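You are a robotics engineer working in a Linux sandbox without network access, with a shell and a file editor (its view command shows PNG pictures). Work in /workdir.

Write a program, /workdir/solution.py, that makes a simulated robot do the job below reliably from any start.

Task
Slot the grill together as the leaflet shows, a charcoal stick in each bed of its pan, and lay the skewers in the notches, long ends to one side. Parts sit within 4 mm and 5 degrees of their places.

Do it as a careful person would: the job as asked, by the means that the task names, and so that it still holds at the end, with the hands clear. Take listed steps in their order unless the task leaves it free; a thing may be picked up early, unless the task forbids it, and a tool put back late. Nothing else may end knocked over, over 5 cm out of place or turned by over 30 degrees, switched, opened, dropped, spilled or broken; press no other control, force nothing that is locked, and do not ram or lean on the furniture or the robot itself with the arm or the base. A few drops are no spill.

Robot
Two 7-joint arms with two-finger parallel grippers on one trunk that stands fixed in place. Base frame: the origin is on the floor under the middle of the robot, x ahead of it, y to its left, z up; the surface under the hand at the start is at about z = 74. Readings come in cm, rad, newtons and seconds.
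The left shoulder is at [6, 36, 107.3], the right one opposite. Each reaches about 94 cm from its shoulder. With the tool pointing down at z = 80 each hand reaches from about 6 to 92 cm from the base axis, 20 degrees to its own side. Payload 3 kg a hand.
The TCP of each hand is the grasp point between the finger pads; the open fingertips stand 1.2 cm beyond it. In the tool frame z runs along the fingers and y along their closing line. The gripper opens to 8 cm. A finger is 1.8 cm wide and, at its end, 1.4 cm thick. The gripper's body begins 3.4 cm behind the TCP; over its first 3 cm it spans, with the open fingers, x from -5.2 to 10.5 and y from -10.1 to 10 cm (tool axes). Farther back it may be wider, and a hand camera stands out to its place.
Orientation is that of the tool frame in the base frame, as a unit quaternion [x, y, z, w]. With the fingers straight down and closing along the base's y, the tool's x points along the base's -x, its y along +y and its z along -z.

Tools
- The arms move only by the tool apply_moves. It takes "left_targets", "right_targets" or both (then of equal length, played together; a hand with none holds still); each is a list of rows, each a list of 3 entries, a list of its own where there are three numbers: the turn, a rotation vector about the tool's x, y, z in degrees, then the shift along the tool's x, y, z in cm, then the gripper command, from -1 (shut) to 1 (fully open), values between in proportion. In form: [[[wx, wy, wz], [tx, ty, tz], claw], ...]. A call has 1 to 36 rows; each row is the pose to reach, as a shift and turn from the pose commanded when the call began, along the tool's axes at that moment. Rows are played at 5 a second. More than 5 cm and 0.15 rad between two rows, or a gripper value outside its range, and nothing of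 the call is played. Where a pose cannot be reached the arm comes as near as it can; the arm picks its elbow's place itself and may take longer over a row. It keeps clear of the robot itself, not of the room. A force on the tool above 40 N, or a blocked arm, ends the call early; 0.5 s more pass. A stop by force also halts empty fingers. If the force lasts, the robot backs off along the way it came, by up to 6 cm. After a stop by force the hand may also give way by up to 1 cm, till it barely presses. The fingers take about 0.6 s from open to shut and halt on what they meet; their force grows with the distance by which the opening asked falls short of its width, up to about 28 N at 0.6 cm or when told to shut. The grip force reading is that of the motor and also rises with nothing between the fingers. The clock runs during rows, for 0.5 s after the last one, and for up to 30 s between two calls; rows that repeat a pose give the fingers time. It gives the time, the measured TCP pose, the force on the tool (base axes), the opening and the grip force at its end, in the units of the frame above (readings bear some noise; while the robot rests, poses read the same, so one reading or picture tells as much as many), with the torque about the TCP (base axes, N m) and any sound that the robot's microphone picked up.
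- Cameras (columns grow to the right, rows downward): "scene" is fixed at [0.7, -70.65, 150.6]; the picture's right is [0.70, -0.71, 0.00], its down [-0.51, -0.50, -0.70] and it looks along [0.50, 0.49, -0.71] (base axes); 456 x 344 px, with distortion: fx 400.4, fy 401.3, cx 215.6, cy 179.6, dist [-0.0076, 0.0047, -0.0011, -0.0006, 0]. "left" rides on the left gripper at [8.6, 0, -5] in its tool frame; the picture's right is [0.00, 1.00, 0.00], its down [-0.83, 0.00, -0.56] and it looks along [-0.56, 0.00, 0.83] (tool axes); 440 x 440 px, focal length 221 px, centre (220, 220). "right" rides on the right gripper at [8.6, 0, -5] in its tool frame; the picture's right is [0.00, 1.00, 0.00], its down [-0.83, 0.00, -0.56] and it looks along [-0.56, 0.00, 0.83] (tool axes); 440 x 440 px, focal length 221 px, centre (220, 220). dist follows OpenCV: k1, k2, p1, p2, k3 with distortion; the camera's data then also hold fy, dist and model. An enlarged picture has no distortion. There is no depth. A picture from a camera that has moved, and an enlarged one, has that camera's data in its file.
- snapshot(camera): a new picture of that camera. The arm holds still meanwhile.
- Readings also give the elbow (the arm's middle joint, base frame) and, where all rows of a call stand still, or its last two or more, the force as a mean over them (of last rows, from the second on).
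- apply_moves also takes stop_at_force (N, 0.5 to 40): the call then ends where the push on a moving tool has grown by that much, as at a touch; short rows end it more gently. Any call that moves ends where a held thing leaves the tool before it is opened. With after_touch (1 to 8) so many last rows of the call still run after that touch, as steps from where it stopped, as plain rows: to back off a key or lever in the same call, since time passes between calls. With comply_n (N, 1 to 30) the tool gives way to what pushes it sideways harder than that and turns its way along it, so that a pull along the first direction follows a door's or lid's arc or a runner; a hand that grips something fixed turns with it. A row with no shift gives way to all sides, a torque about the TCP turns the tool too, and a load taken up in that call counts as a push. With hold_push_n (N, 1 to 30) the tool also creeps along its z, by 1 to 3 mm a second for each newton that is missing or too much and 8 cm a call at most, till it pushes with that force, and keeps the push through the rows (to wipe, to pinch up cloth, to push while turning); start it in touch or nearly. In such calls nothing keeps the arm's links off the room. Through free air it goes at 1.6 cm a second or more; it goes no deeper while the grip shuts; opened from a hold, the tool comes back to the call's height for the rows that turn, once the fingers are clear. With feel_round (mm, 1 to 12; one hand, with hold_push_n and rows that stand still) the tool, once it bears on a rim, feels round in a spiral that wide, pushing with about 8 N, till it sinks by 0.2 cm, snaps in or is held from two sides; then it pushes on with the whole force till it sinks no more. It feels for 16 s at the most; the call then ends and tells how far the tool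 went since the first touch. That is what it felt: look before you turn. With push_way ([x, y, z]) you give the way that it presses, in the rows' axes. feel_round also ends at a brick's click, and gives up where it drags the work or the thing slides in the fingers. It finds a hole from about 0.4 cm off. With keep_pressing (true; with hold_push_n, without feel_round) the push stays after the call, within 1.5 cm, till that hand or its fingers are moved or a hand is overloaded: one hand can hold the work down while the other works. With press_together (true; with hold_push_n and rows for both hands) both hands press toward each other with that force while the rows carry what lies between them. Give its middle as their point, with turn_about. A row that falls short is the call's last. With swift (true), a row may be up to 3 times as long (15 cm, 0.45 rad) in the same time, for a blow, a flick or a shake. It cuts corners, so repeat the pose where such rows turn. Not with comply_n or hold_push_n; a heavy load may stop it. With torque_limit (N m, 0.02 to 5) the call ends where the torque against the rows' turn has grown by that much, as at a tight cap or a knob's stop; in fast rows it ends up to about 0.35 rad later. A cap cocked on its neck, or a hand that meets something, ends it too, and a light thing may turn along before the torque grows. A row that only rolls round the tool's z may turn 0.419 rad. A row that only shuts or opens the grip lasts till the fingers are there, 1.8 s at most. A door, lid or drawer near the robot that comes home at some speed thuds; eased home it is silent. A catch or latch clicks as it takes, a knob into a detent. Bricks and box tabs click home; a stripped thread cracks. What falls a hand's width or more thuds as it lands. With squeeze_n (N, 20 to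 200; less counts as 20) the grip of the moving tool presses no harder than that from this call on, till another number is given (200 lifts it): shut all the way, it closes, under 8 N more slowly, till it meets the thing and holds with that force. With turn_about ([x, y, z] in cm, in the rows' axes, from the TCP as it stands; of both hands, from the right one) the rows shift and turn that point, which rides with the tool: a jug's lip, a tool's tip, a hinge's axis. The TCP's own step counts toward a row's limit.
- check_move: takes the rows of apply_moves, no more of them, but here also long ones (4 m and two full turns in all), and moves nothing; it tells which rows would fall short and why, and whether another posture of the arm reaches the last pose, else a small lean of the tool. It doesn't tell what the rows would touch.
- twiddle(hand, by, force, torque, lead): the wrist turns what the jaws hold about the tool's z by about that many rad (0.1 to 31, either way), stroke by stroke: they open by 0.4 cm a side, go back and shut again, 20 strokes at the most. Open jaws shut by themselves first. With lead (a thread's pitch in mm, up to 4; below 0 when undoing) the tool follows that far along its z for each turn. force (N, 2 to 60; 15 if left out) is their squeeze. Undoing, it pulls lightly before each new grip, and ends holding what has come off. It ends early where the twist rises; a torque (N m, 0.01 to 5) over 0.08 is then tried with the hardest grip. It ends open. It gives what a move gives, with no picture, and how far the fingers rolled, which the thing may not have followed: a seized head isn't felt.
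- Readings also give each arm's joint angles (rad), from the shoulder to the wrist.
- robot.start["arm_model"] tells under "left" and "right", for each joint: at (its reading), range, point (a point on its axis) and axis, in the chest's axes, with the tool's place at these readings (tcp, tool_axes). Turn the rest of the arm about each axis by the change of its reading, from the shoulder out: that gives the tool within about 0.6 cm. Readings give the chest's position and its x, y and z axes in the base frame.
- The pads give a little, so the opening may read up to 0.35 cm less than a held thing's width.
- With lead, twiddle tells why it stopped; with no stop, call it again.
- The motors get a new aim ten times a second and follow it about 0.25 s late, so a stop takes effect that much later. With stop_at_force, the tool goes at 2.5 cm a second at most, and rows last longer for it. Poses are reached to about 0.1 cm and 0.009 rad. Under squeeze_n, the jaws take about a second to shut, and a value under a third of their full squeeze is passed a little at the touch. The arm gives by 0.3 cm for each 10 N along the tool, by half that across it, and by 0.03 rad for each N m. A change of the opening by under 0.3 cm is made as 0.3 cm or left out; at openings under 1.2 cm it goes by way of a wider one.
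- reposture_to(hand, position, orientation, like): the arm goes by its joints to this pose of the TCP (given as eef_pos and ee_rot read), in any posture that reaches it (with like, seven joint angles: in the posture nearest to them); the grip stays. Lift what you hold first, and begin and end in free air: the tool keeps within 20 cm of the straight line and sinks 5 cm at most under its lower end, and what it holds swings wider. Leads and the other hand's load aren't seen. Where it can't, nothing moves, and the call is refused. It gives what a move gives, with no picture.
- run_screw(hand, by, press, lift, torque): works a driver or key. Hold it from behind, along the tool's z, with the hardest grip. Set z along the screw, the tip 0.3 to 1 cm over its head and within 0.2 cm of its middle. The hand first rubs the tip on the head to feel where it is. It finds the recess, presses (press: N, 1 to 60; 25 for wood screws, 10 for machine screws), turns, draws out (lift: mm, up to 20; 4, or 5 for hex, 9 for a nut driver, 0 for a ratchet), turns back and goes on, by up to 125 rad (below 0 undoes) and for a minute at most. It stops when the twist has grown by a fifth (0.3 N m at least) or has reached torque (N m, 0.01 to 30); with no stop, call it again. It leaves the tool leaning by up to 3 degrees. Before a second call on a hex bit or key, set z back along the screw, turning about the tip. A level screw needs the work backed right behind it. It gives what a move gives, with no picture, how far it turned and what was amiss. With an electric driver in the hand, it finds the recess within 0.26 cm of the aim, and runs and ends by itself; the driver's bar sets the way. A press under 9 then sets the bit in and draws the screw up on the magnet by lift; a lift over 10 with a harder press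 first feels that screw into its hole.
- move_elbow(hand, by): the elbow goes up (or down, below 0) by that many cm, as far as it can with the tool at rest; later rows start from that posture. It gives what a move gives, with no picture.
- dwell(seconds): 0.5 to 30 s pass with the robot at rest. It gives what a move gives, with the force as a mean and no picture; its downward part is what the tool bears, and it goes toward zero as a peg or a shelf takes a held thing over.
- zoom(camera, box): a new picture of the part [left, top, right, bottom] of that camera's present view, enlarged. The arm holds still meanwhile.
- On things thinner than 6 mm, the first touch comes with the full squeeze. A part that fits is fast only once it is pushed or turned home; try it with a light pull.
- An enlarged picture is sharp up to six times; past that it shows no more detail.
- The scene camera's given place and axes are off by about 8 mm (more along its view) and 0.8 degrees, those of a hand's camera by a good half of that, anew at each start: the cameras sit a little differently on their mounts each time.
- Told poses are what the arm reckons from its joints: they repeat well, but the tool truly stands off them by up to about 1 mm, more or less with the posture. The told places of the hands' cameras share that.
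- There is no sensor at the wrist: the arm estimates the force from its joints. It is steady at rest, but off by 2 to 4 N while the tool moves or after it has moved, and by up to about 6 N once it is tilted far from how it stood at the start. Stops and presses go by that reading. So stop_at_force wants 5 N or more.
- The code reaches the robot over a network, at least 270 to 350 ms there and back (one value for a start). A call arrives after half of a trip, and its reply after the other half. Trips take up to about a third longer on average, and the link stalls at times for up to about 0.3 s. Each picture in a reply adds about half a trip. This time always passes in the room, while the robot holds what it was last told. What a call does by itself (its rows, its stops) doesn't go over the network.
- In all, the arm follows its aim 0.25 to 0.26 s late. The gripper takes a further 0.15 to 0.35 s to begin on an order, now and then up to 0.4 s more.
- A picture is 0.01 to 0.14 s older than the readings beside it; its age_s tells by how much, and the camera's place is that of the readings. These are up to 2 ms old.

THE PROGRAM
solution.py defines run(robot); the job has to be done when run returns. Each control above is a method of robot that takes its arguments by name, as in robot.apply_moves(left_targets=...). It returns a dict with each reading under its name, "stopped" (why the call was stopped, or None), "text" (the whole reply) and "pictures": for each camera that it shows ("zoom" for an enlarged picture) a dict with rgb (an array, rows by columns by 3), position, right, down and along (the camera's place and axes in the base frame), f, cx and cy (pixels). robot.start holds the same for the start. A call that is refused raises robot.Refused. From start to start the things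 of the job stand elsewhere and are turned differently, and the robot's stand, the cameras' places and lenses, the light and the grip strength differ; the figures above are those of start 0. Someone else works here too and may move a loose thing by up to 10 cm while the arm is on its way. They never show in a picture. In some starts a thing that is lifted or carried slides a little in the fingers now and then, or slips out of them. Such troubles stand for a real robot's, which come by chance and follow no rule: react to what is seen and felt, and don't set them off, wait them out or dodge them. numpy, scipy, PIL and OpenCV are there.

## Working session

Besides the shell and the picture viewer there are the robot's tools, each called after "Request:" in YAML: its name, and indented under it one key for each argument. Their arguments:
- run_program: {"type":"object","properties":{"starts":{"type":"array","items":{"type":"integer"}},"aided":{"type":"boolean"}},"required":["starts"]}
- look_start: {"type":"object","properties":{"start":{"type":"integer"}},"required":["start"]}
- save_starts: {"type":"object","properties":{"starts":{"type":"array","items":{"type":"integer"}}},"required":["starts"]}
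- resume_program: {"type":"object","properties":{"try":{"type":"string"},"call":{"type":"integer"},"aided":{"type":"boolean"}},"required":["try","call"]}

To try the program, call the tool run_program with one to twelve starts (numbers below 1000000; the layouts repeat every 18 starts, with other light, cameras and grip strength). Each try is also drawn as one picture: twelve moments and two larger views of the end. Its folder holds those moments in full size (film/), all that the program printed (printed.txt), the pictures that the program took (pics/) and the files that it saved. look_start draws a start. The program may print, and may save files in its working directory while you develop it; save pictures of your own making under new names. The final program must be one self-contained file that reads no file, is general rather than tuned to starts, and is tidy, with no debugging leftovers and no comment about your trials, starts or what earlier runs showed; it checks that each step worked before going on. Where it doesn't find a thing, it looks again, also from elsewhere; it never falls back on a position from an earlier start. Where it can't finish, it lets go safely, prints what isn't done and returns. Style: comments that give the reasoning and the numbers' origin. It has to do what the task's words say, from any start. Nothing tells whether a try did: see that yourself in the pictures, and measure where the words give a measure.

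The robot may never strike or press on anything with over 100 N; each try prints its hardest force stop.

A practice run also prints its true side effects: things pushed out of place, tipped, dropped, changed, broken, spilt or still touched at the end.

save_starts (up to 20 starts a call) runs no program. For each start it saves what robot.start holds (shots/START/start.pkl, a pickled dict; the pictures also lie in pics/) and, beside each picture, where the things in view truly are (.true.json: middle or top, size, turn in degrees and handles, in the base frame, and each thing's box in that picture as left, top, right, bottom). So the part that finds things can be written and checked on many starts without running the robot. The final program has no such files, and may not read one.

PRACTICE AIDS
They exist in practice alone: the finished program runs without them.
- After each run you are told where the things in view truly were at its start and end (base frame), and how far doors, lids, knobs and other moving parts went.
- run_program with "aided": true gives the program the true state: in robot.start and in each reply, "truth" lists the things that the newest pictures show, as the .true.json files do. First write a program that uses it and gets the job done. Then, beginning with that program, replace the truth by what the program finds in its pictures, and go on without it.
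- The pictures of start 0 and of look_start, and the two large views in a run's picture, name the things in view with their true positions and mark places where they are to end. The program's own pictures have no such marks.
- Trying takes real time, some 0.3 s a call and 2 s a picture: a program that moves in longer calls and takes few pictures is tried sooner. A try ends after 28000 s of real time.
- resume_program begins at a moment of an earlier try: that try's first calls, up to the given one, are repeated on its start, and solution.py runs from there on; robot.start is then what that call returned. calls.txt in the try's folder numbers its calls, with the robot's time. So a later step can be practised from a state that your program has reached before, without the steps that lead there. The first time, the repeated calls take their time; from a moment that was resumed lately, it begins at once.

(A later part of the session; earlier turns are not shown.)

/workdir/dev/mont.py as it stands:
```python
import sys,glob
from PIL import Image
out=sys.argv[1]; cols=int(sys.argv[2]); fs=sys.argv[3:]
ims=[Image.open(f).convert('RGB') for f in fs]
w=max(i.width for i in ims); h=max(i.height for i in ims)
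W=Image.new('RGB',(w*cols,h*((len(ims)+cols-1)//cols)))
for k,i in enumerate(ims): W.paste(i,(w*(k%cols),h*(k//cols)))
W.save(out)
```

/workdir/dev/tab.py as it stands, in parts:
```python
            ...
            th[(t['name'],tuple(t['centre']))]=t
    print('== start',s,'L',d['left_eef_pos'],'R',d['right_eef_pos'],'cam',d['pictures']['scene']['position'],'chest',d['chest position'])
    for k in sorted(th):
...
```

Request:
run_program:
  starts: [0]

```text
start 0: the program ran to its end; ended at 74 s after 58 calls; force stops 0; side effects: none; picture: runs/004_start0/film.png
truly, at the start (base frame, cm): grill base middle [55.5, -15.0, 76.0], turned -90.0 degrees; grill end plate middle [51.7, 8.4, 79.8], turned -83.0 degrees; notched side plate middle [50.7, 16.3, 78.6], turned 7.0 degrees; grill end plate middle [52.2, 4.4, 79.8], turned -83.0 degrees; notched side plate middle [51.2, 12.3, 78.6], turned 7.0 degrees; charcoal pan middle [40.6, -14.1, 75.2], turned -96.0 degrees; charcoal stick middle [32.0, 13.5, 75.5], turned 11.0 degrees; charcoal stick middle [60.0, 35.5, 75.5], turned -92.0 degrees; charcoal stick middle [53.6, 24.1, 75.5], turned -108.0 degrees; charcoal stick middle [76.9, 0.3, 75.5], turned 138.0 degrees; pork skewer middle [35.0, -48.5, 76.1], turned -3.0 degrees; pork skewer middle [53.4, -33.1, 75.1], turned -90.0 degrees; pork skewer middle [43.5, -49.0, 76.1], turned -3.0 degrees; pork skewer middle [29.6, -17.8, 75.1], turned 171.0 degrees; pork skewer middle [52.1, -49.5, 76.1], turned -3.0 degrees; pork skewer middle [56.4, -49.7, 76.1], turned -3.0 degrees
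truly, at the end (base frame, cm): grill base middle [55.5, -15.0, 76.0], turned -90.0 degrees; notched side plate middle [50.7, 16.3, 78.6], turned 7.0 degrees; grill end plate middle [52.2, 4.4, 79.8], turned -83.0 degrees; charcoal pan middle [40.6, -14.1, 75.2], turned -96.0 degrees; charcoal stick middle [60.0, 35.5, 75.5], turned -92.0 degrees; charcoal stick middle [53.6, 24.1, 75.5], turned -108.0 degrees; charcoal stick middle [76.9, 0.3, 75.5], turned 138.0 degrees; pork skewer middle [35.0, -48.5, 76.1], turned -3.0 degrees; pork skewer middle [53.4, -33.1, 75.1], turned -90.0 degrees; pork skewer middle [43.5, -49.0, 76.1], turned -3.0 degrees; pork skewer middle [29.6, -17.8, 75.1], turned 171.0 degrees; pork skewer middle [52.1, -49.5, 76.1], turned -3.0 degrees; pork skewer middle [56.4, -49.7, 76.1], turned -3.0 degrees; pork skewer middle [60.7, -50.0, 76.1], turned -3.0 degrees; plate holder middle [51.5, 10.3, 75.3], turned -83.0 degrees; skewer board middle [47.8, -49.1, 74.5], turned -93.0 degrees
go left [ 50  40 108] err [-0.03  0.01  0.  ] 0.43 None F [1.4, -1.4, 1.3] open 8.01 t 2.7 []
go right [ 50 -25 105] err [-0.08  0.04  0.01] 0.23 None F [1.7, -1.2, -0.5] open 8.01 t 4.2 []
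go right [ 59.74 -15.    95.05] err [ 0.09 -0.08  0.12] 0.27 None F [-0.7, 1.6, -0.2] open 8.01 t 6.7 []
go right [ 59.77 -27.    87.05] err [ 0.02  0.17 -0.04] 0.13 None F [-1.0, -0.3, -1.9] open 8.01 t 9.6 []
go right [ 51.86 -27.    88.27] err [ 0.06 -0.07 -0.14] 0.39 None F [1.4, 0.7, 1.4] open 8.01 t 13.7 []
go right [ 55.5  -22.1   89.82] err [-0.13 -0.02  0.13] 0.35 None F [0.9, 0.1, -0.6] open 8.01 t 19.1 []
go right [ 50 -25 100] err [-0.02  0.04 -0.03] 0.34 None F [1.7, 0.8, -1.0] open 8.01 t 23.5 []
go right [ 44.86 -14.1   88.05] err [-0.04 -0.04 -0.04] 0.39 None F [-0.8, -0.6, -0.2] open 8.01 t 25.4 []
go right [ 35.71 -14.1   89.85] err [ 0.    0.02 -0.08] 0.62 None F [1.3, -0.9, 0.9] open 8.01 t 28.7 []
go right [ 39.3  -30.61  85.91] err [ 0.08 -0.06  0.14] 0.51 None F [1.1, 2.1, 1.6] open 8.01 t 33.4 []
go right [ 50 -20 100] err [ 0.08  0.02 -0.12] 0.14 None F [0.0, 0.0, 0.6] open 8.01 t 36.3 []
go right [53.71 -7.93 92.42] err [0.02 0.03 0.04] 0.39 None F [0.3, -0.5, 1.7] open 8.01 t 38.0 []
go right [ 45 -25 102] err [-0.01 -0.1  -0.08] 0.26 None F [1.1, 0.5, 0.7] open 8.01 t 42.9 []
go right [ 47.76 -49.    87.05] err [ 0.19  0.01 -0.05] 0.54 None F [-0.3, 0.3, -1.4] open 8.01 t 45.2 []
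go right [ 27.61 -48.5   89.78] err [ 3.84 -0.06 -0.49] 8.17 None F [0.6, 0.0, 0.0] open 8.01 t 48.5 []
go right [ 45 -40 105] err [-0.1   0.01  0.  ] 0.38 None F [1.3, 0.8, -0.3] open 8.01 t 52.1 []
go left [48.98 30.34 92.44] err [ 0.03  0.01 -0.01] 0.22 None F [2.8, -0.4, 2.6] open 8.01 t 55.2 []
go left [ 50  30 105] err [-0.08  0.13 -0.03] 0.51 None F [0.0, -1.6, 0.5] open 8.01 t 60.2 []
go left [55.73 10.52 95.05] err [-0.16 -0.03 -0.04] 0.68 None F [0.7, -0.7, 1.4] open 8.01 t 63.0 []
go left [38.49  8.4  96.  ] err [ 0.01 -0.08 -0.07] 0.13 None F [1.9, -0.8, 2.8] open 8.01 t 66.9 []
go left [57.36 35.5  87.04] err [-0.05  0.03 -0.03] 0.38 None F [-0.6, -0.7, 0.8] open 8.01 t 70.3 []
go left [64.26 35.5  86.55] err [ 0.01  0.   -0.04] 0.17 None F [1.8, 0.1, 0.4] open 8.01 t 73.3 []
```

```bash
cd /workdir; ls runs/004_start0/pics/*.png | xargs -n1 basename | tr '\n' ' '; F=($(ls runs/004_start0/pics/*.png | tail -n +4)); python3 dev/mont.py pics/a.png 3 ${F[@]:0:9};  python3 dev/mont.py pics/b.png 3 ${F[@]:9:9};  python3 dev/mont.py pics/c.png 3 ${F[@]:18:9}; python3 dev/mont.py pics/d.png 3 ${F[@]:27:9}
```

```text
000_left.png 000_right.png 000_scene.png 005_right.png 007_right.png 008_zoom.png 009_zoom.png 012_right.png 013_zoom.png 014_zoom.png 017_right.png 018_zoom.png 022_right.png 023_zoom.png 024_zoom.png 026_right.png 027_zoom.png 028_zoom.png 031_right.png 032_zoom.png 035_right.png 036_zoom.png 038_zoom.png 042_right.png 043_zoom.png 045_right.png 046_zoom.png 050_left.png 051_zoom.png 052_zoom.png 053_zoom.png 057_left.png 058_zoom.png 061_left.png 062_zoom.png 064_left.png 065_zoom.png 068_left.png 069_zoom.png 
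```

View /workdir/pics/a.png

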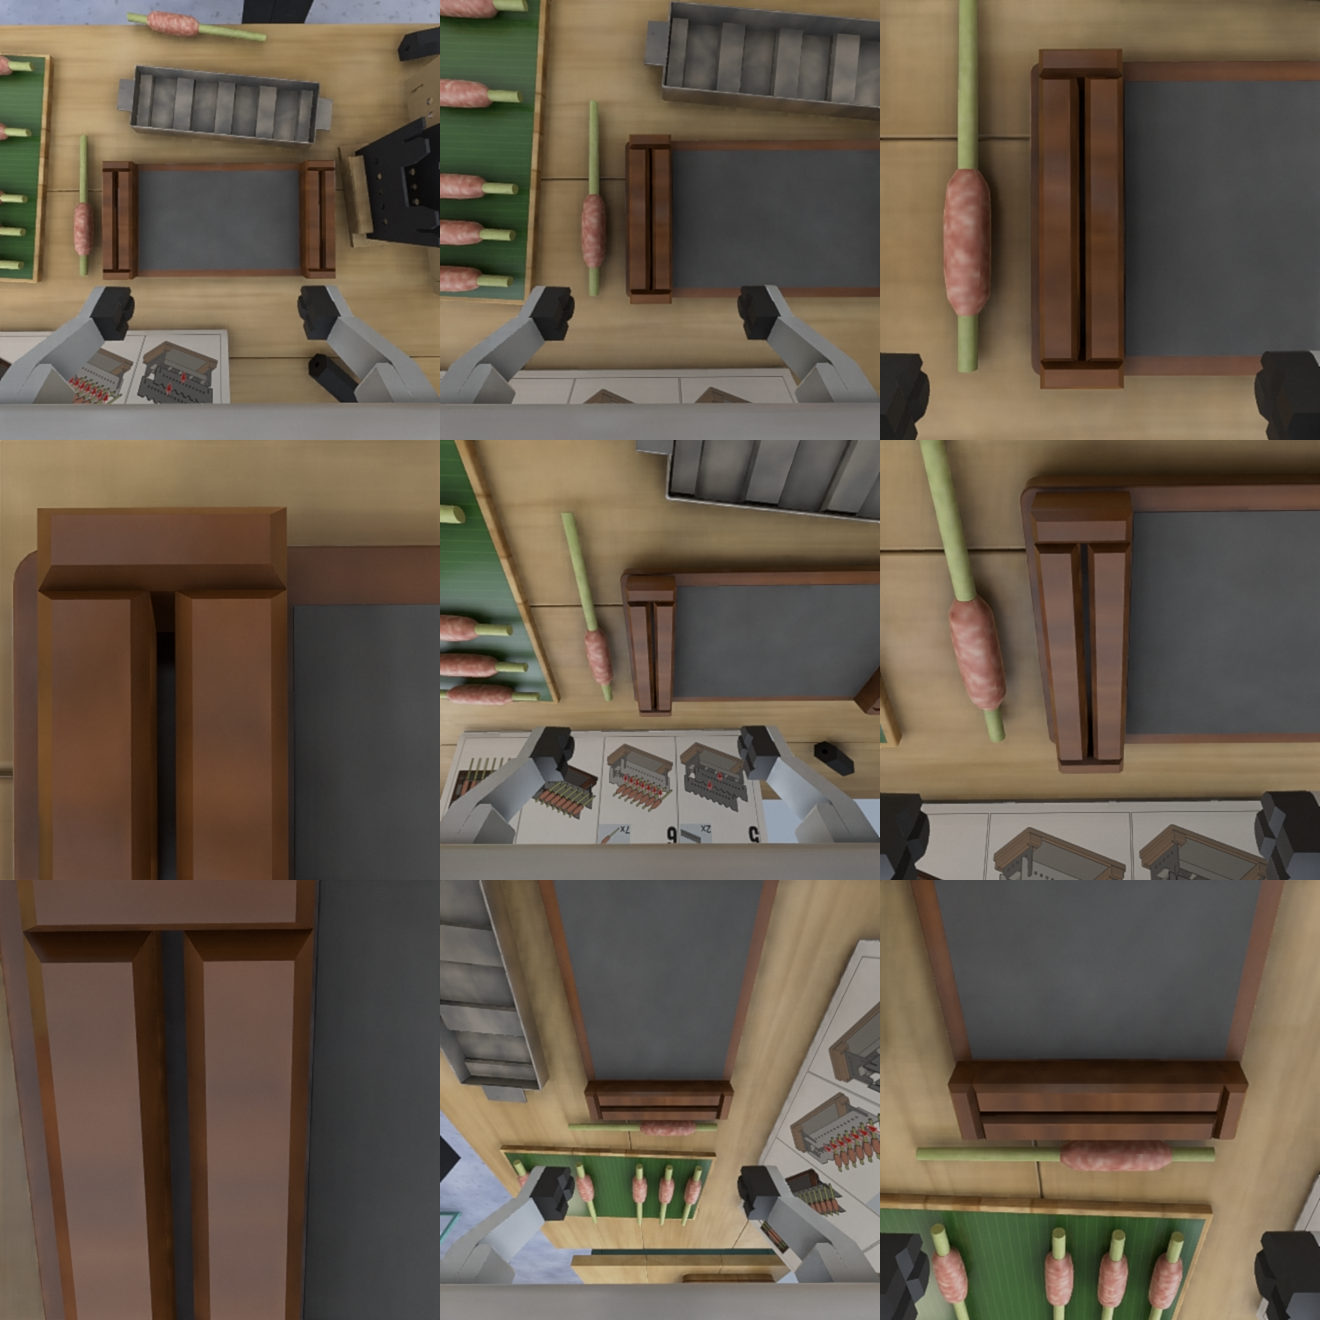

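View /workdir/pics/b.png

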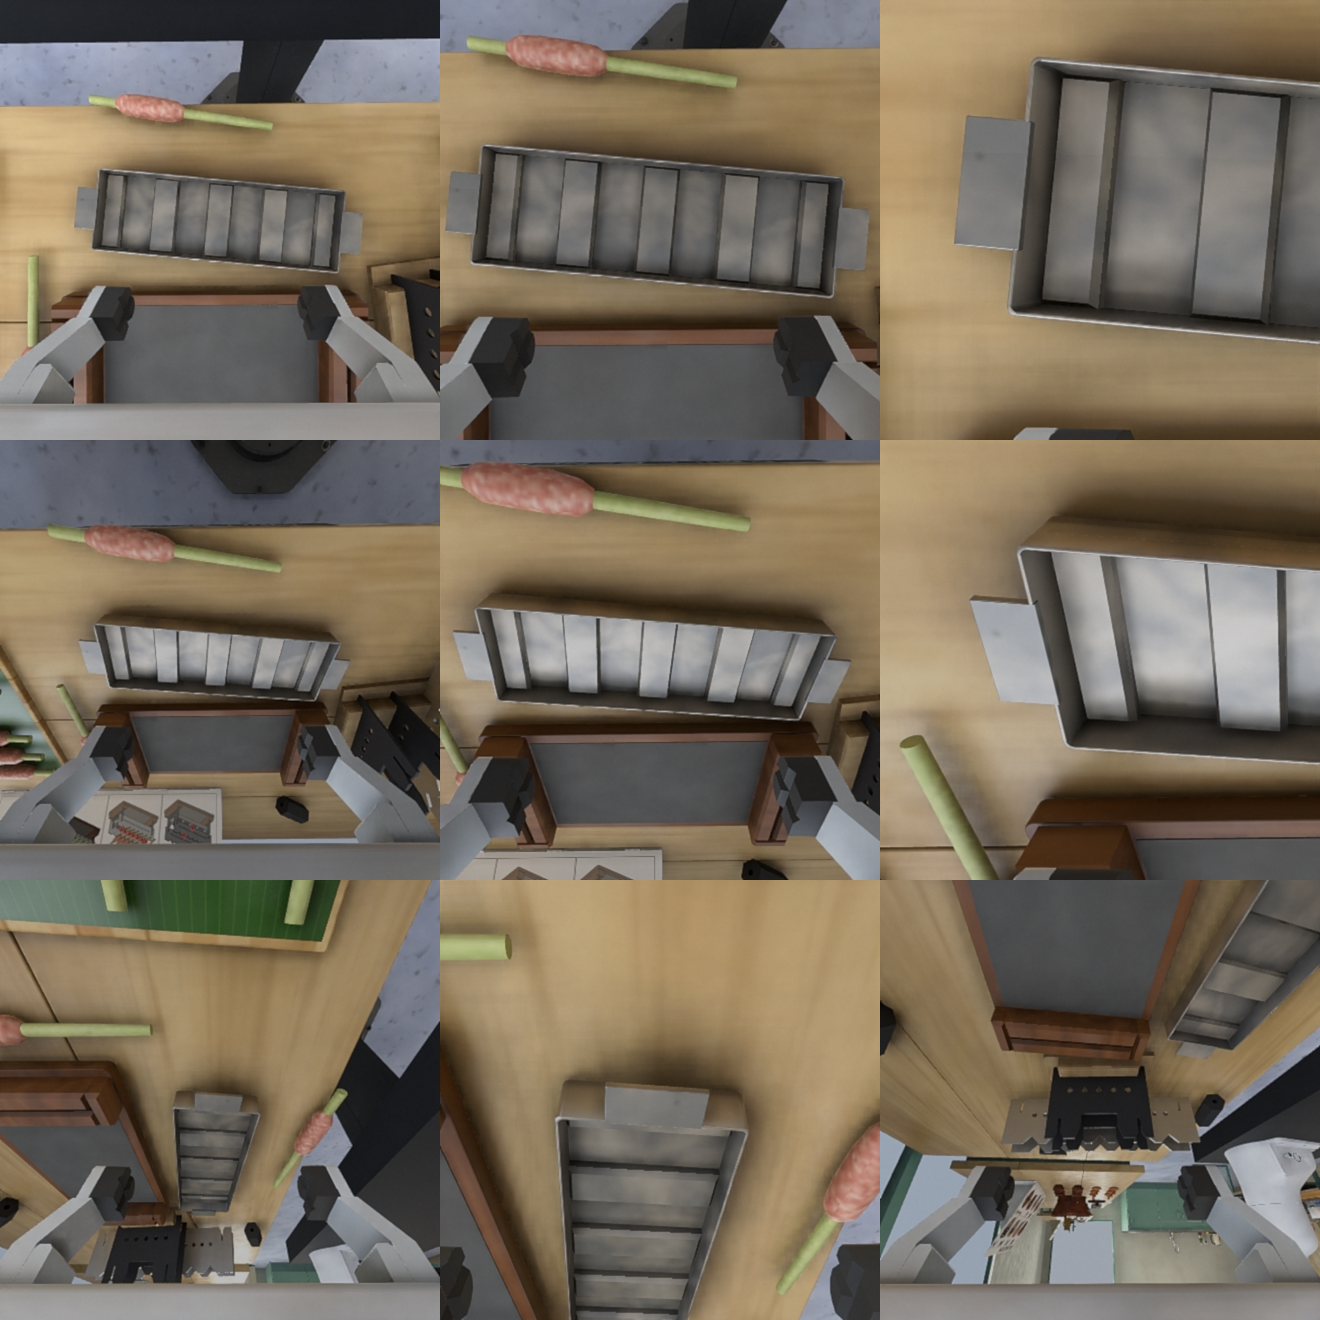

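View /workdir/pics/c.png

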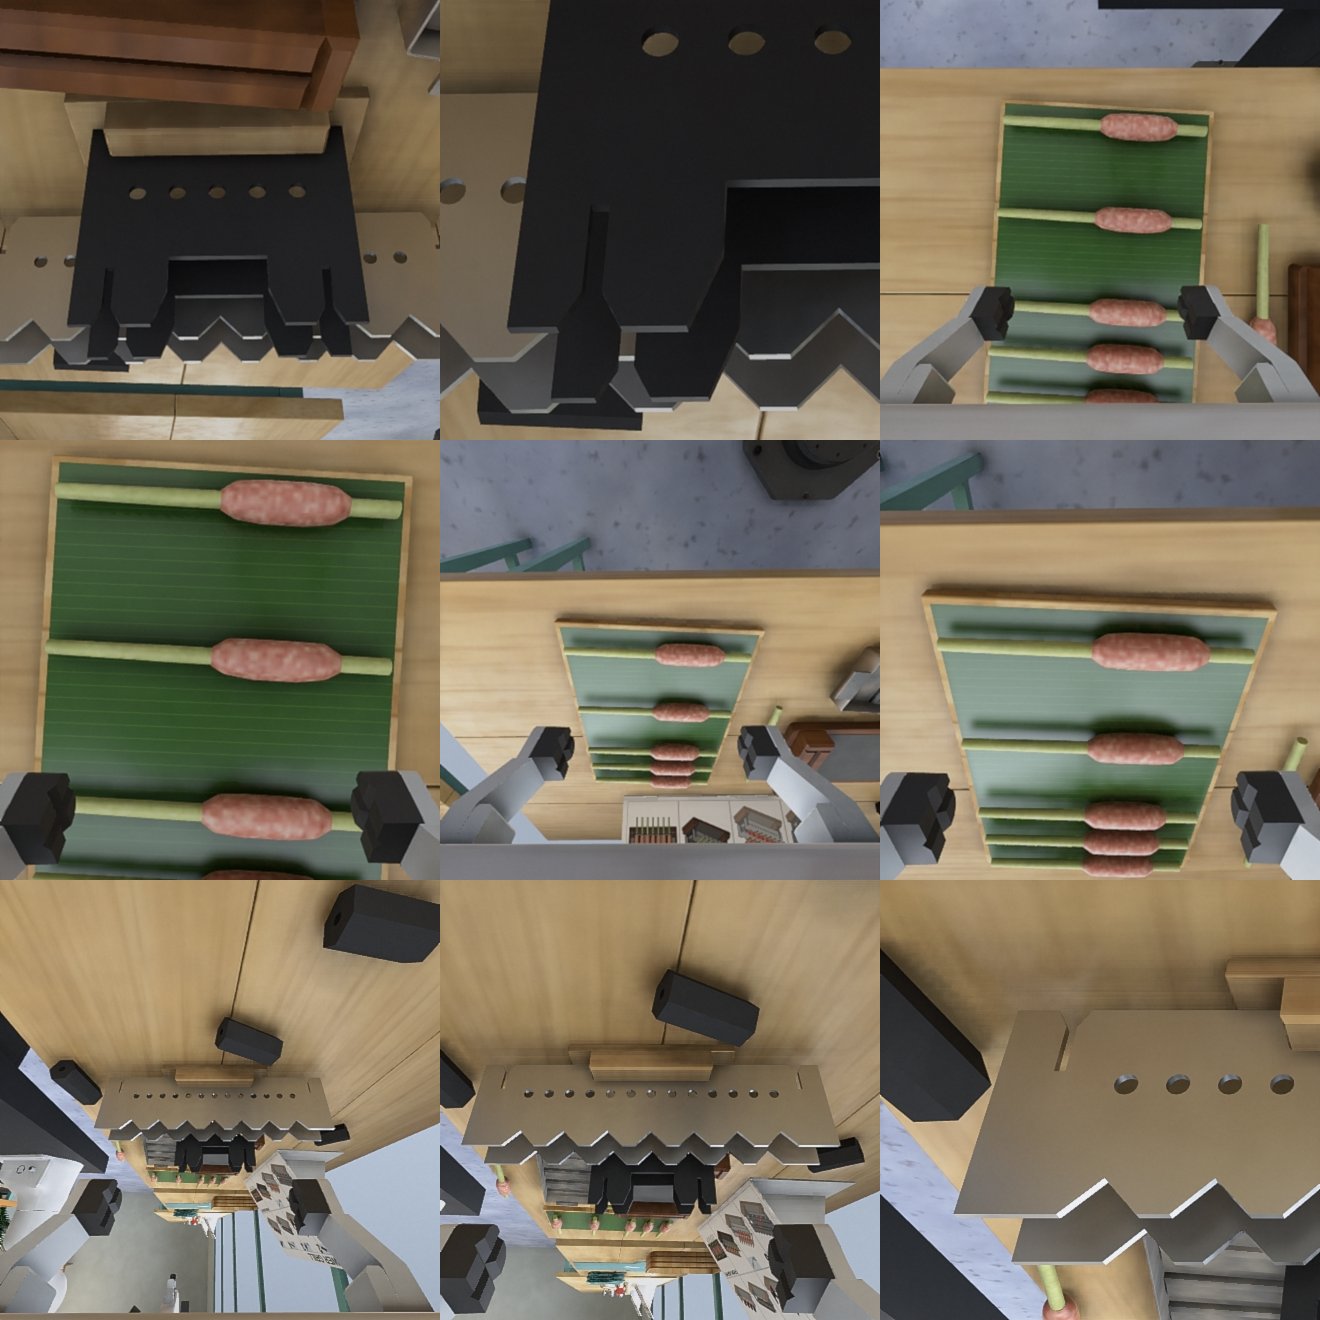

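View /workdir/pics/d.png

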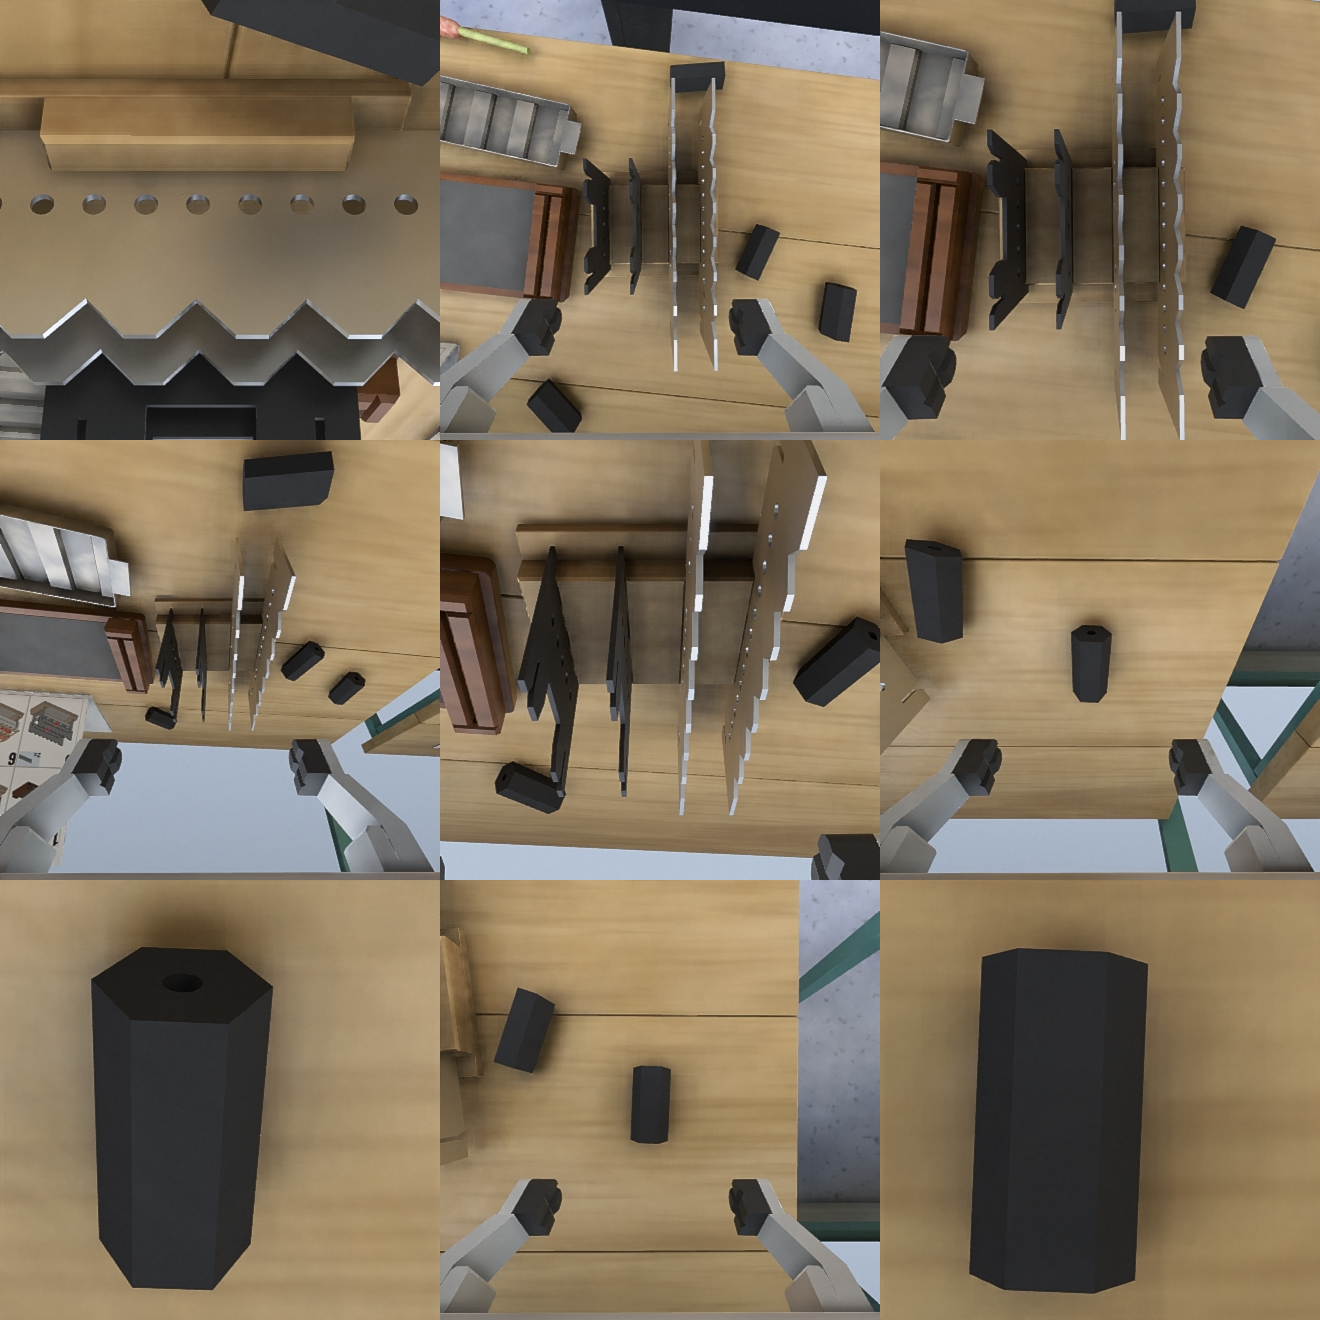

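```bash
cd /workdir; python3 -c "
import cv2,scipy,numpy;print(cv2.__version__,scipy.__version__,numpy.__version__, hasattr(cv2,'SIFT_create'))"; pip list 2>/dev/null; which gcc cc
cat > dev/cam.py <<'E'
import numpy as np, json, cv2, glob, os
from scipy.spatial.transform import Rotation as Rot
from scipy.optimize import least_squares
from PIL import Image
class Pic:
    def __init__(s,path,mount=None):
        j=json.load(open(path[:-4]+'.json')); s.j=j; s.path=path
        s.rgb=np.array(Image.open(path).convert('RGB'))
        R=np.array([j['right'],j['down'],j['along']]).T
        u,_,vt=np.linalg.svd(R); s.R0=u@vt; s.p0=np.array(j['position'])
        s.f=j['f']; s.c=np.array([j['cx'],j['cy']])
        s.set(np.zeros(6) if mount is None else mount)
    def set(s,m,d=None):
        s.R=s.R0@Rot.from_rotvec(m[3:]).as_matrix(); s.p=s.p0+s.R0@m[:3]
        if d is not None:
            s.p=s.p+d[:3]; s.R=Rot.from_rotvec(d[3:]).as_matrix()@s.R
    def proj(s,X):
        q=(np.asarray(X)-s.p)@s.R
        return q[...,:2]/q[...,2:]*s.f+s.c-0.5
    def ray(s,uv):
        q=(np.asarray(uv,float)+0.5-s.c)/s.f
        d=np.concatenate([q,np.ones(q.shape[:-1]+(1,))],-1)@s.R.T
        return d/np.linalg.norm(d,axis=-1,keepdims=True)
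    def onz(s,uv,z):
        d=s.ray(uv); return s.p+d*((z-s.p[2])/d[...,2:])
    def ortho(s,o,ex,ey,xr,yr,res):
        xs=np.arange(xr[0],xr[1],res); ys=np.arange(yr[1],yr[0],-res)
        X=np.array(o)+xs[None,:,None]*np.array(ex)+ys[:,None,None]*np.array(ey)
        uv=s.proj(X).astype(np.float32)
        return cv2.remap(s.rgb,uv[...,0],uv[...,1],cv2.INTER_CUBIC)
def grid(im,xr,yr,res,step=1,gain=1.0,gamma=1.0):
    im=np.clip(255*(im/255.*gain)**gamma,0,255).astype(np.uint8).copy(); ov=im.copy()
    for x in np.arange(np.ceil(xr[0]/step)*step,xr[1],step):
        u=int(round((x-xr[0])/res)); cv2.line(ov,(u,0),(u,im.shape[0]),(0,255,255),1)
    for y in np.arange(np.ceil(yr[0]/step)*step,yr[1],step):
        v=int(round((yr[1]-y)/res)); cv2.line(ov,(0,v),(im.shape[1],v),(0,255,255),1)
    im=cv2.addWeighted(im,.7,ov,.3,0)
    for x in np.arange(np.ceil(xr[0]/step)*step,xr[1],step):
        u=int(round((x-xr[0])/res)); cv2.putText(im,'%g'%round(x,2),(u+2,12),0,.4,(255,255,0),1)
    for y in np.arange(np.ceil(yr[0]/step)*step,yr[1],step):
        v=int(round((yr[1]-y)/res)); cv2.putText(im,'%g'%round(y,2),(2,v-2),0,.4,(255,255,0),1)
    return im
E
cat runs/004_start0/pics/00[789]*.json
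```

```text
4.12.0 1.16.1 2.3.5 True
{"position": [55.46, -26.94, 96.06], "right": [-0.0018, 1.0, -0.0011], "down": [1.0, 0.0018, 0.0051], "along": [0.0051, -0.0011, -1.0], "f": 221.4, "cx": 220.0, "cy": 220.0, "age_s": 0.05}{"position": [55.45, -26.94, 96.05], "right": [-0.0016, 1.0, -0.001], "down": [1.0, 0.0016, 0.0049], "along": [0.0049, -0.001, -1.0], "f": 442.7, "cx": 220.0, "cy": 220.0, "age_s": 0.049}{"position": [55.45, -26.94, 96.05], "right": [-0.0017, 1.0, -0.001], "down": [1.0, 0.0017, 0.0049], "along": [0.0049, -0.001, -1.0], "f": 1316.3, "cx": 220.0, "cy": 576.8, "age_s": 0.028}which: no gcc in (/usr/local/sbin:/usr/local/bin:/usr/sbin:/usr/bin:/sbin:/bin)
which: no cc in (/usr/local/sbin:/usr/local/bin:/usr/sbin:/usr/bin:/sbin:/bin)
```

```bash
cd /workdir; cat > dev/ba.py <<'E'
import sys; sys.path.insert(0,'/workdir/dev')
from cam import *
def feats(P,z=75.0):
    # rectify on the table plane round the view
    h,w=P.rgb.shape[:2]
    g=np.stack(np.meshgrid(np.linspace(0,w-1,20),np.linspace(0,h-1,20)),-1).reshape(-1,2)
    d=P.ray(g); ok=d[:,2]<-0.45
    if ok.sum()<20: return None
    X=P.onz(g[ok],z); lo=X.min(0); hi=X.max(0)
    res=max(0.03,0.6*(P.p[2]-z)/P.f)
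    im=P.ortho([0,0,z],[1,0,0],[0,1,0],(lo[0],hi[0]),(lo[1],hi[1]),res)
    gr=cv2.cvtColor(im,cv2.COLOR_RGB2GRAY); gr=(255*(gr/255.)**.7).astype(np.uint8)
    kp,de=cv2.SIFT_create(contrastThreshold=0.015).detectAndCompute(gr,None)
    if not kp: return None
    q=np.array([k.pt for k in kp]); W=np.c_[lo[0]+q[:,0]*res,hi[1]-q[:,1]*res,np.full(len(q),z)]
    uv=P.proj(W); n=(uv-P.c)/P.f
    ok=(uv>6).all(1)&(uv<w-6).all(1)&~((n[:,1]>0.25)&(abs(n[:,0])>0.3))&(n[:,1]<0.78)
    return uv[ok],de[ok],W[ok]
def matches(Ps):
    F=[feats(P) for P in Ps]; M=[]
    for i in range(len(Ps)):
        for j in range(i):
            if F[i] is None or F[j] is None or np.linalg.norm(Ps[i].p-Ps[j].p)<2 or len(F[i][0])<5 or len(F[j][0])<5: continue
            D=np.linalg.norm(F[i][2][:,None]-F[j][2][None],axis=2)
            a,b=F[i][1],F[j][1]
            E=np.sqrt(np.maximum((a*a).sum(1)[:,None]+(b*b).sum(1)[None]-2*a@b.T,0)); E[D>5]=1e4
            k=E.argsort(1)[:,:2]; r=np.arange(len(a)); e=E[r[:,None],k]
            ok=(e[:,0]<0.7*e[:,1])&(e[:,0]<220)&(E.argmin(0)[k[:,0]]==r)
            if ok.sum()>=5: M.append((i,j,F[i][0][ok],F[j][0][k[ok,0]]))
    return M
def gaps(Ps,M,pts=False):
    out=[];XX=[]
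    for i,j,a,b in M:
        da,db=Ps[i].ray(a),Ps[j].ray(b); n=np.cross(da,db); nn=np.linalg.norm(n,axis=1); t=Ps[j].p-Ps[i].p
        out.append(n@t/nn)
        if pts:
            s=(np.cross(t,db)*n).sum(1)/nn**2; XX.append(Ps[i].p+da*s[:,None])
    return (np.concatenate(out),np.concatenate(XX)) if pts else np.concatenate(out)
def calib(Ps,M,free=False):
    keys=[]; idx=[]
    for P in Ps:
        for k,q in enumerate(keys):
            if np.linalg.norm(q-P.p0)<0.2: idx.append(k);break
        else: keys.append(P.p0); idx.append(len(keys)-1)
    def f(x):
        for P,k in zip(Ps,idx): P.set(x[:6],x[6+6*k:12+6*k] if free else None)
        r=gaps(Ps,M)/0.03
        r=np.sign(r)*np.sqrt(np.log1p(r*r))
        if free: r=np.r_[r,(x[6:].reshape(-1,6)/np.array([.05]*3+[.001]*3)).ravel()]
        return r
    x=np.zeros(6)
    def f0(x):
        for P in Ps: P.set(x)
        return gaps(Ps,M)
    x=least_squares(f0,x,loss='soft_l1',f_scale=.1).x
    if free: x=np.r_[x,np.zeros(6*len(keys))]
    s=least_squares(f,x,x_scale=np.tile([1,1,1,.03,.03,.03],len(x)//6)); f(s.x)
    return s.x
if __name__=='__main__':
    run=sys.argv[1]
    fs=sorted(glob.glob(run+'/pics/*.png')); by={'left':[],'right':[]}; cur=None
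    for f in fs:
        n=f[:-4].split('_')[-1]
        if n!='zoom': cur=n
        if cur in by: by[cur].append(Pic(f))
    for h,Ps in by.items():
        M=matches(Ps); print(h,len(Ps),len(M),sum(len(m[2]) for m in M))
        for free in (False,True):
            x=calib(Ps,M,free); g,X=gaps(Ps,M,True)
            print(free,np.round(x[:3],3),np.round(np.degrees(x[3:6]),3),'med gap',np.median(abs(g)))
            if free: print(np.round(x[6:].reshape(-1,6)*[1,1,1,57.3,57.3,57.3],2))
            z=X[abs(g)<.05,2]; hh,e=np.histogram(z,np.arange(73,79,.1)); print(hh)
        np.save(f'{run}/mount_{h}.npy',x[:6])
E
time python3 dev/ba.py runs/004_start0
```

```text
left 13 32 351
False [ 0.834 -0.454 -0.197] [-0.168 -0.209 -0.359] med gap 0.624557991410184
[0 1 0 0 0 0 0 0 0 0 0 1 1 3 0 1 2 0 0 0 2 1 1 0 1 0 0 0 0 0 0 1 2 0 0 2 0
 0 1 1 3 1 0 1 1 1 2 1 1 3 6 2 0 0 0 0 0 0 0]
True [ 0.54  -0.573 -0.104] [-0.012  0.29  -0.216] med gap 0.5891655200604293
[[ 0.05  0.03 -0.01  0.02 -0.03 -0.02]
 [-0.03 -0.03 -0.02  0.02  0.02 -0.02]
 [-0.02  0.1   0.09  0.08  0.02 -0.03]
 [ 0.02 -0.05 -0.04 -0.05 -0.01  0.  ]
 [-0.07 -0.    0.01 -0.01  0.03 -0.01]
 [ 0.05 -0.04 -0.03 -0.01 -0.03  0.01]]
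[0 1 0 1 0 0 3 3 1 2 0 1 1 1 1 1 0 0 1 0 0 2 3 4 2 0 2 1 0 2 2 0 1 1 3 1 0
 1 4 2 1 1 2 0 1 0 1 2 4 1 3 0 1 0 0 0 0 0 0]
right 25 60 688
False [ 0.206  0.119 -0.642] [ 0.41  -0.087  0.319] med gap 0.11028509918070556
[ 0  0  0  0  0  0  0  0  0  4  2  0  1  2  4  4  2  1  2 10 25 11  5  3
  4  3  5  2  3  4 12  9  7  3  6  3  0  0  4  2  7  6  5  3  1  3  6  6
 12 19 14  2  0  0  2  0  0  0  0]
True [ 0.228  0.08  -0.611] [ 0.351 -0.08   0.301] med gap 0.11111617703371605
[[-0.01  0.    0.03 -0.02  0.01  0.01]
 [-0.01  0.   -0.05  0.01  0.01  0.02]
 [-0.    0.01  0.01  0.   -0.01 -0.01]
 [-0.    0.02  0.01  0.02 -0.01  0.  ]
 [-0.03 -0.04 -0.06 -0.01 -0.01 -0.05]
 [-0.02 -0.    0.01 -0.01  0.01  0.01]
 [-0.    0.01 -0.    0.01  0.   -0.02]
 [ 0.01 -0.03  0.01 -0.   -0.02 -0.03]
 [ 0.03 -0.    0.04  0.02  0.01 -0.  ]
 [ 0.03 -0.01  0.05  0.01  0.01  0.01]
 [ 0.01  0.05 -0.03  0.02  0.01  0.05]]
[ 0  0  0  0  0  0  0  0  0  5  1  0  0  3  3  3  1  3  4 12 18 13  7  8
  4  4  6  4  3  4 10 15  7  4  3  4  4  0  3  3  9  4  5  4  1  3  2  8
 16 14 17  0  1  1  0  2  0  1  0]
real	0m25.652s
user	0m35.689s
sys	0m1.119s
```

```bash
cd /workdir; cat > dev/o1.py <<'E'
import sys; sys.path.insert(0,'/workdir/dev')
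from cam import *
r='runs/004_start0/'
mr=np.load(r+'mount_right.npy'); ml=np.load(r+'mount_left.npy')
def ax(y): y=np.radians(y); return np.array([np.cos(y),np.sin(y),0])
P=Pic(r+'pics/036_zoom.png',mr)
o=np.array([52.2,4.4,74.8])-ax(97)*.15
xr,yr=(-7,7),(-1,11)
a=grid(P.ortho(o,ax(7),[0,0,1],xr,yr,.02),xr,yr,.02,gamma=.55)
P=Pic(r+'pics/038_zoom.png',mr)
b=grid(P.ortho(o,ax(7),[0,0,1],xr,yr,.02),xr,yr,.02,gamma=.55)
o=np.array([50.7,16.3,74.8])+ax(97)*.15
xr,yr=(-16,12),(-1,9)
P=Pic(r+'pics/051_zoom.png',ml)
c=grid(P.ortho(o,ax(7),[0,0,1],xr,yr,.02),xr,yr,.02)
Image.fromarray(np.vstack([np.hstack([a,b]),c])).save('pics/a.png')
E
python3 dev/o1.py
```

```text
(no output)
```

View /workdir/pics/a.png

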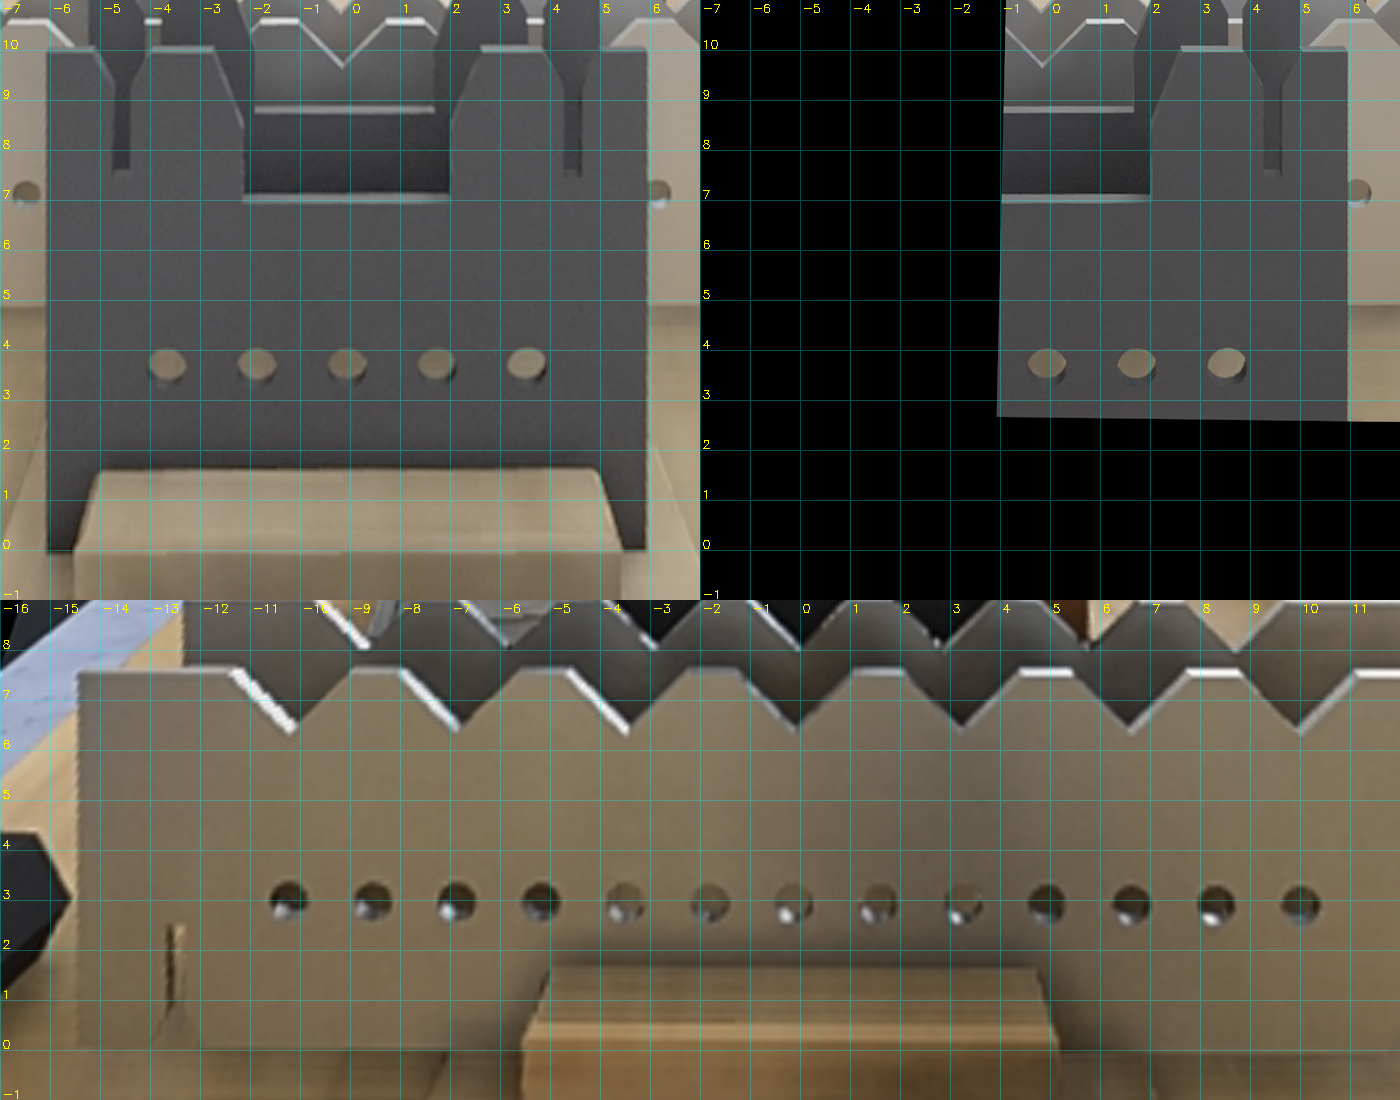

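```bash
cd /workdir; cat > dev/o2.py <<'E'
import sys; sys.path.insert(0,'/workdir/dev')
from cam import *
r='runs/004_start0/'
mr=np.load(r+'mount_right.npy'); ml=np.load(r+'mount_left.npy')
def ax(y): y=np.radians(y); return np.array([np.cos(y),np.sin(y),0])
def O(n,o,yaw,xr,yr,res=.02,g=.7): return grid(Pic(r+'pics/'+n+'.png',mr).ortho(o,ax(yaw),ax(yaw+90),xr,yr,res),xr,yr,res,gamma=g)
xr,yr=(9,16),(-8,0)
row=[O('009_zoom',[55.5,-15,78],-90,xr,yr),O('013_zoom',[55.5,-15,78],-90,xr,yr),O('018_zoom',[55.5,-15,78],-90,xr,yr),O('009_zoom',[55.5,-15,75.5],-90,xr,yr)]
xr,yr=(1,15),(-5,5)
row2=[O('024_zoom',[40.6,-14.1,76.4],-96,xr,yr),O('028_zoom',[40.6,-14.1,76.4],-96,xr,yr)]
row3=[O('024_zoom',[40.6,-14.1,74.8],-96,xr,yr),O('028_zoom',[40.6,-14.1,74.8],-96,xr,yr)]
Image.fromarray(np.vstack([np.hstack(row),np.hstack(row2),np.hstack(row3)])).save('pics/a.png')
import pickle
W=Image.new('RGB',(260*6,260*6))
for i in range(18):
    d=pickle.load(open(f'shots/{i}/start.pkl','rb'))
    for k,h in enumerate(('right','left')):
        j=2*i+k
        W.paste(Image.fromarray(d['pictures'][h]['rgb']).resize((260,260),Image.LANCZOS),(260*(j%6),260*(j//6)))
W.save('pics/b.png')
E
python3 dev/o2.py
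```

```text
(no output)
```

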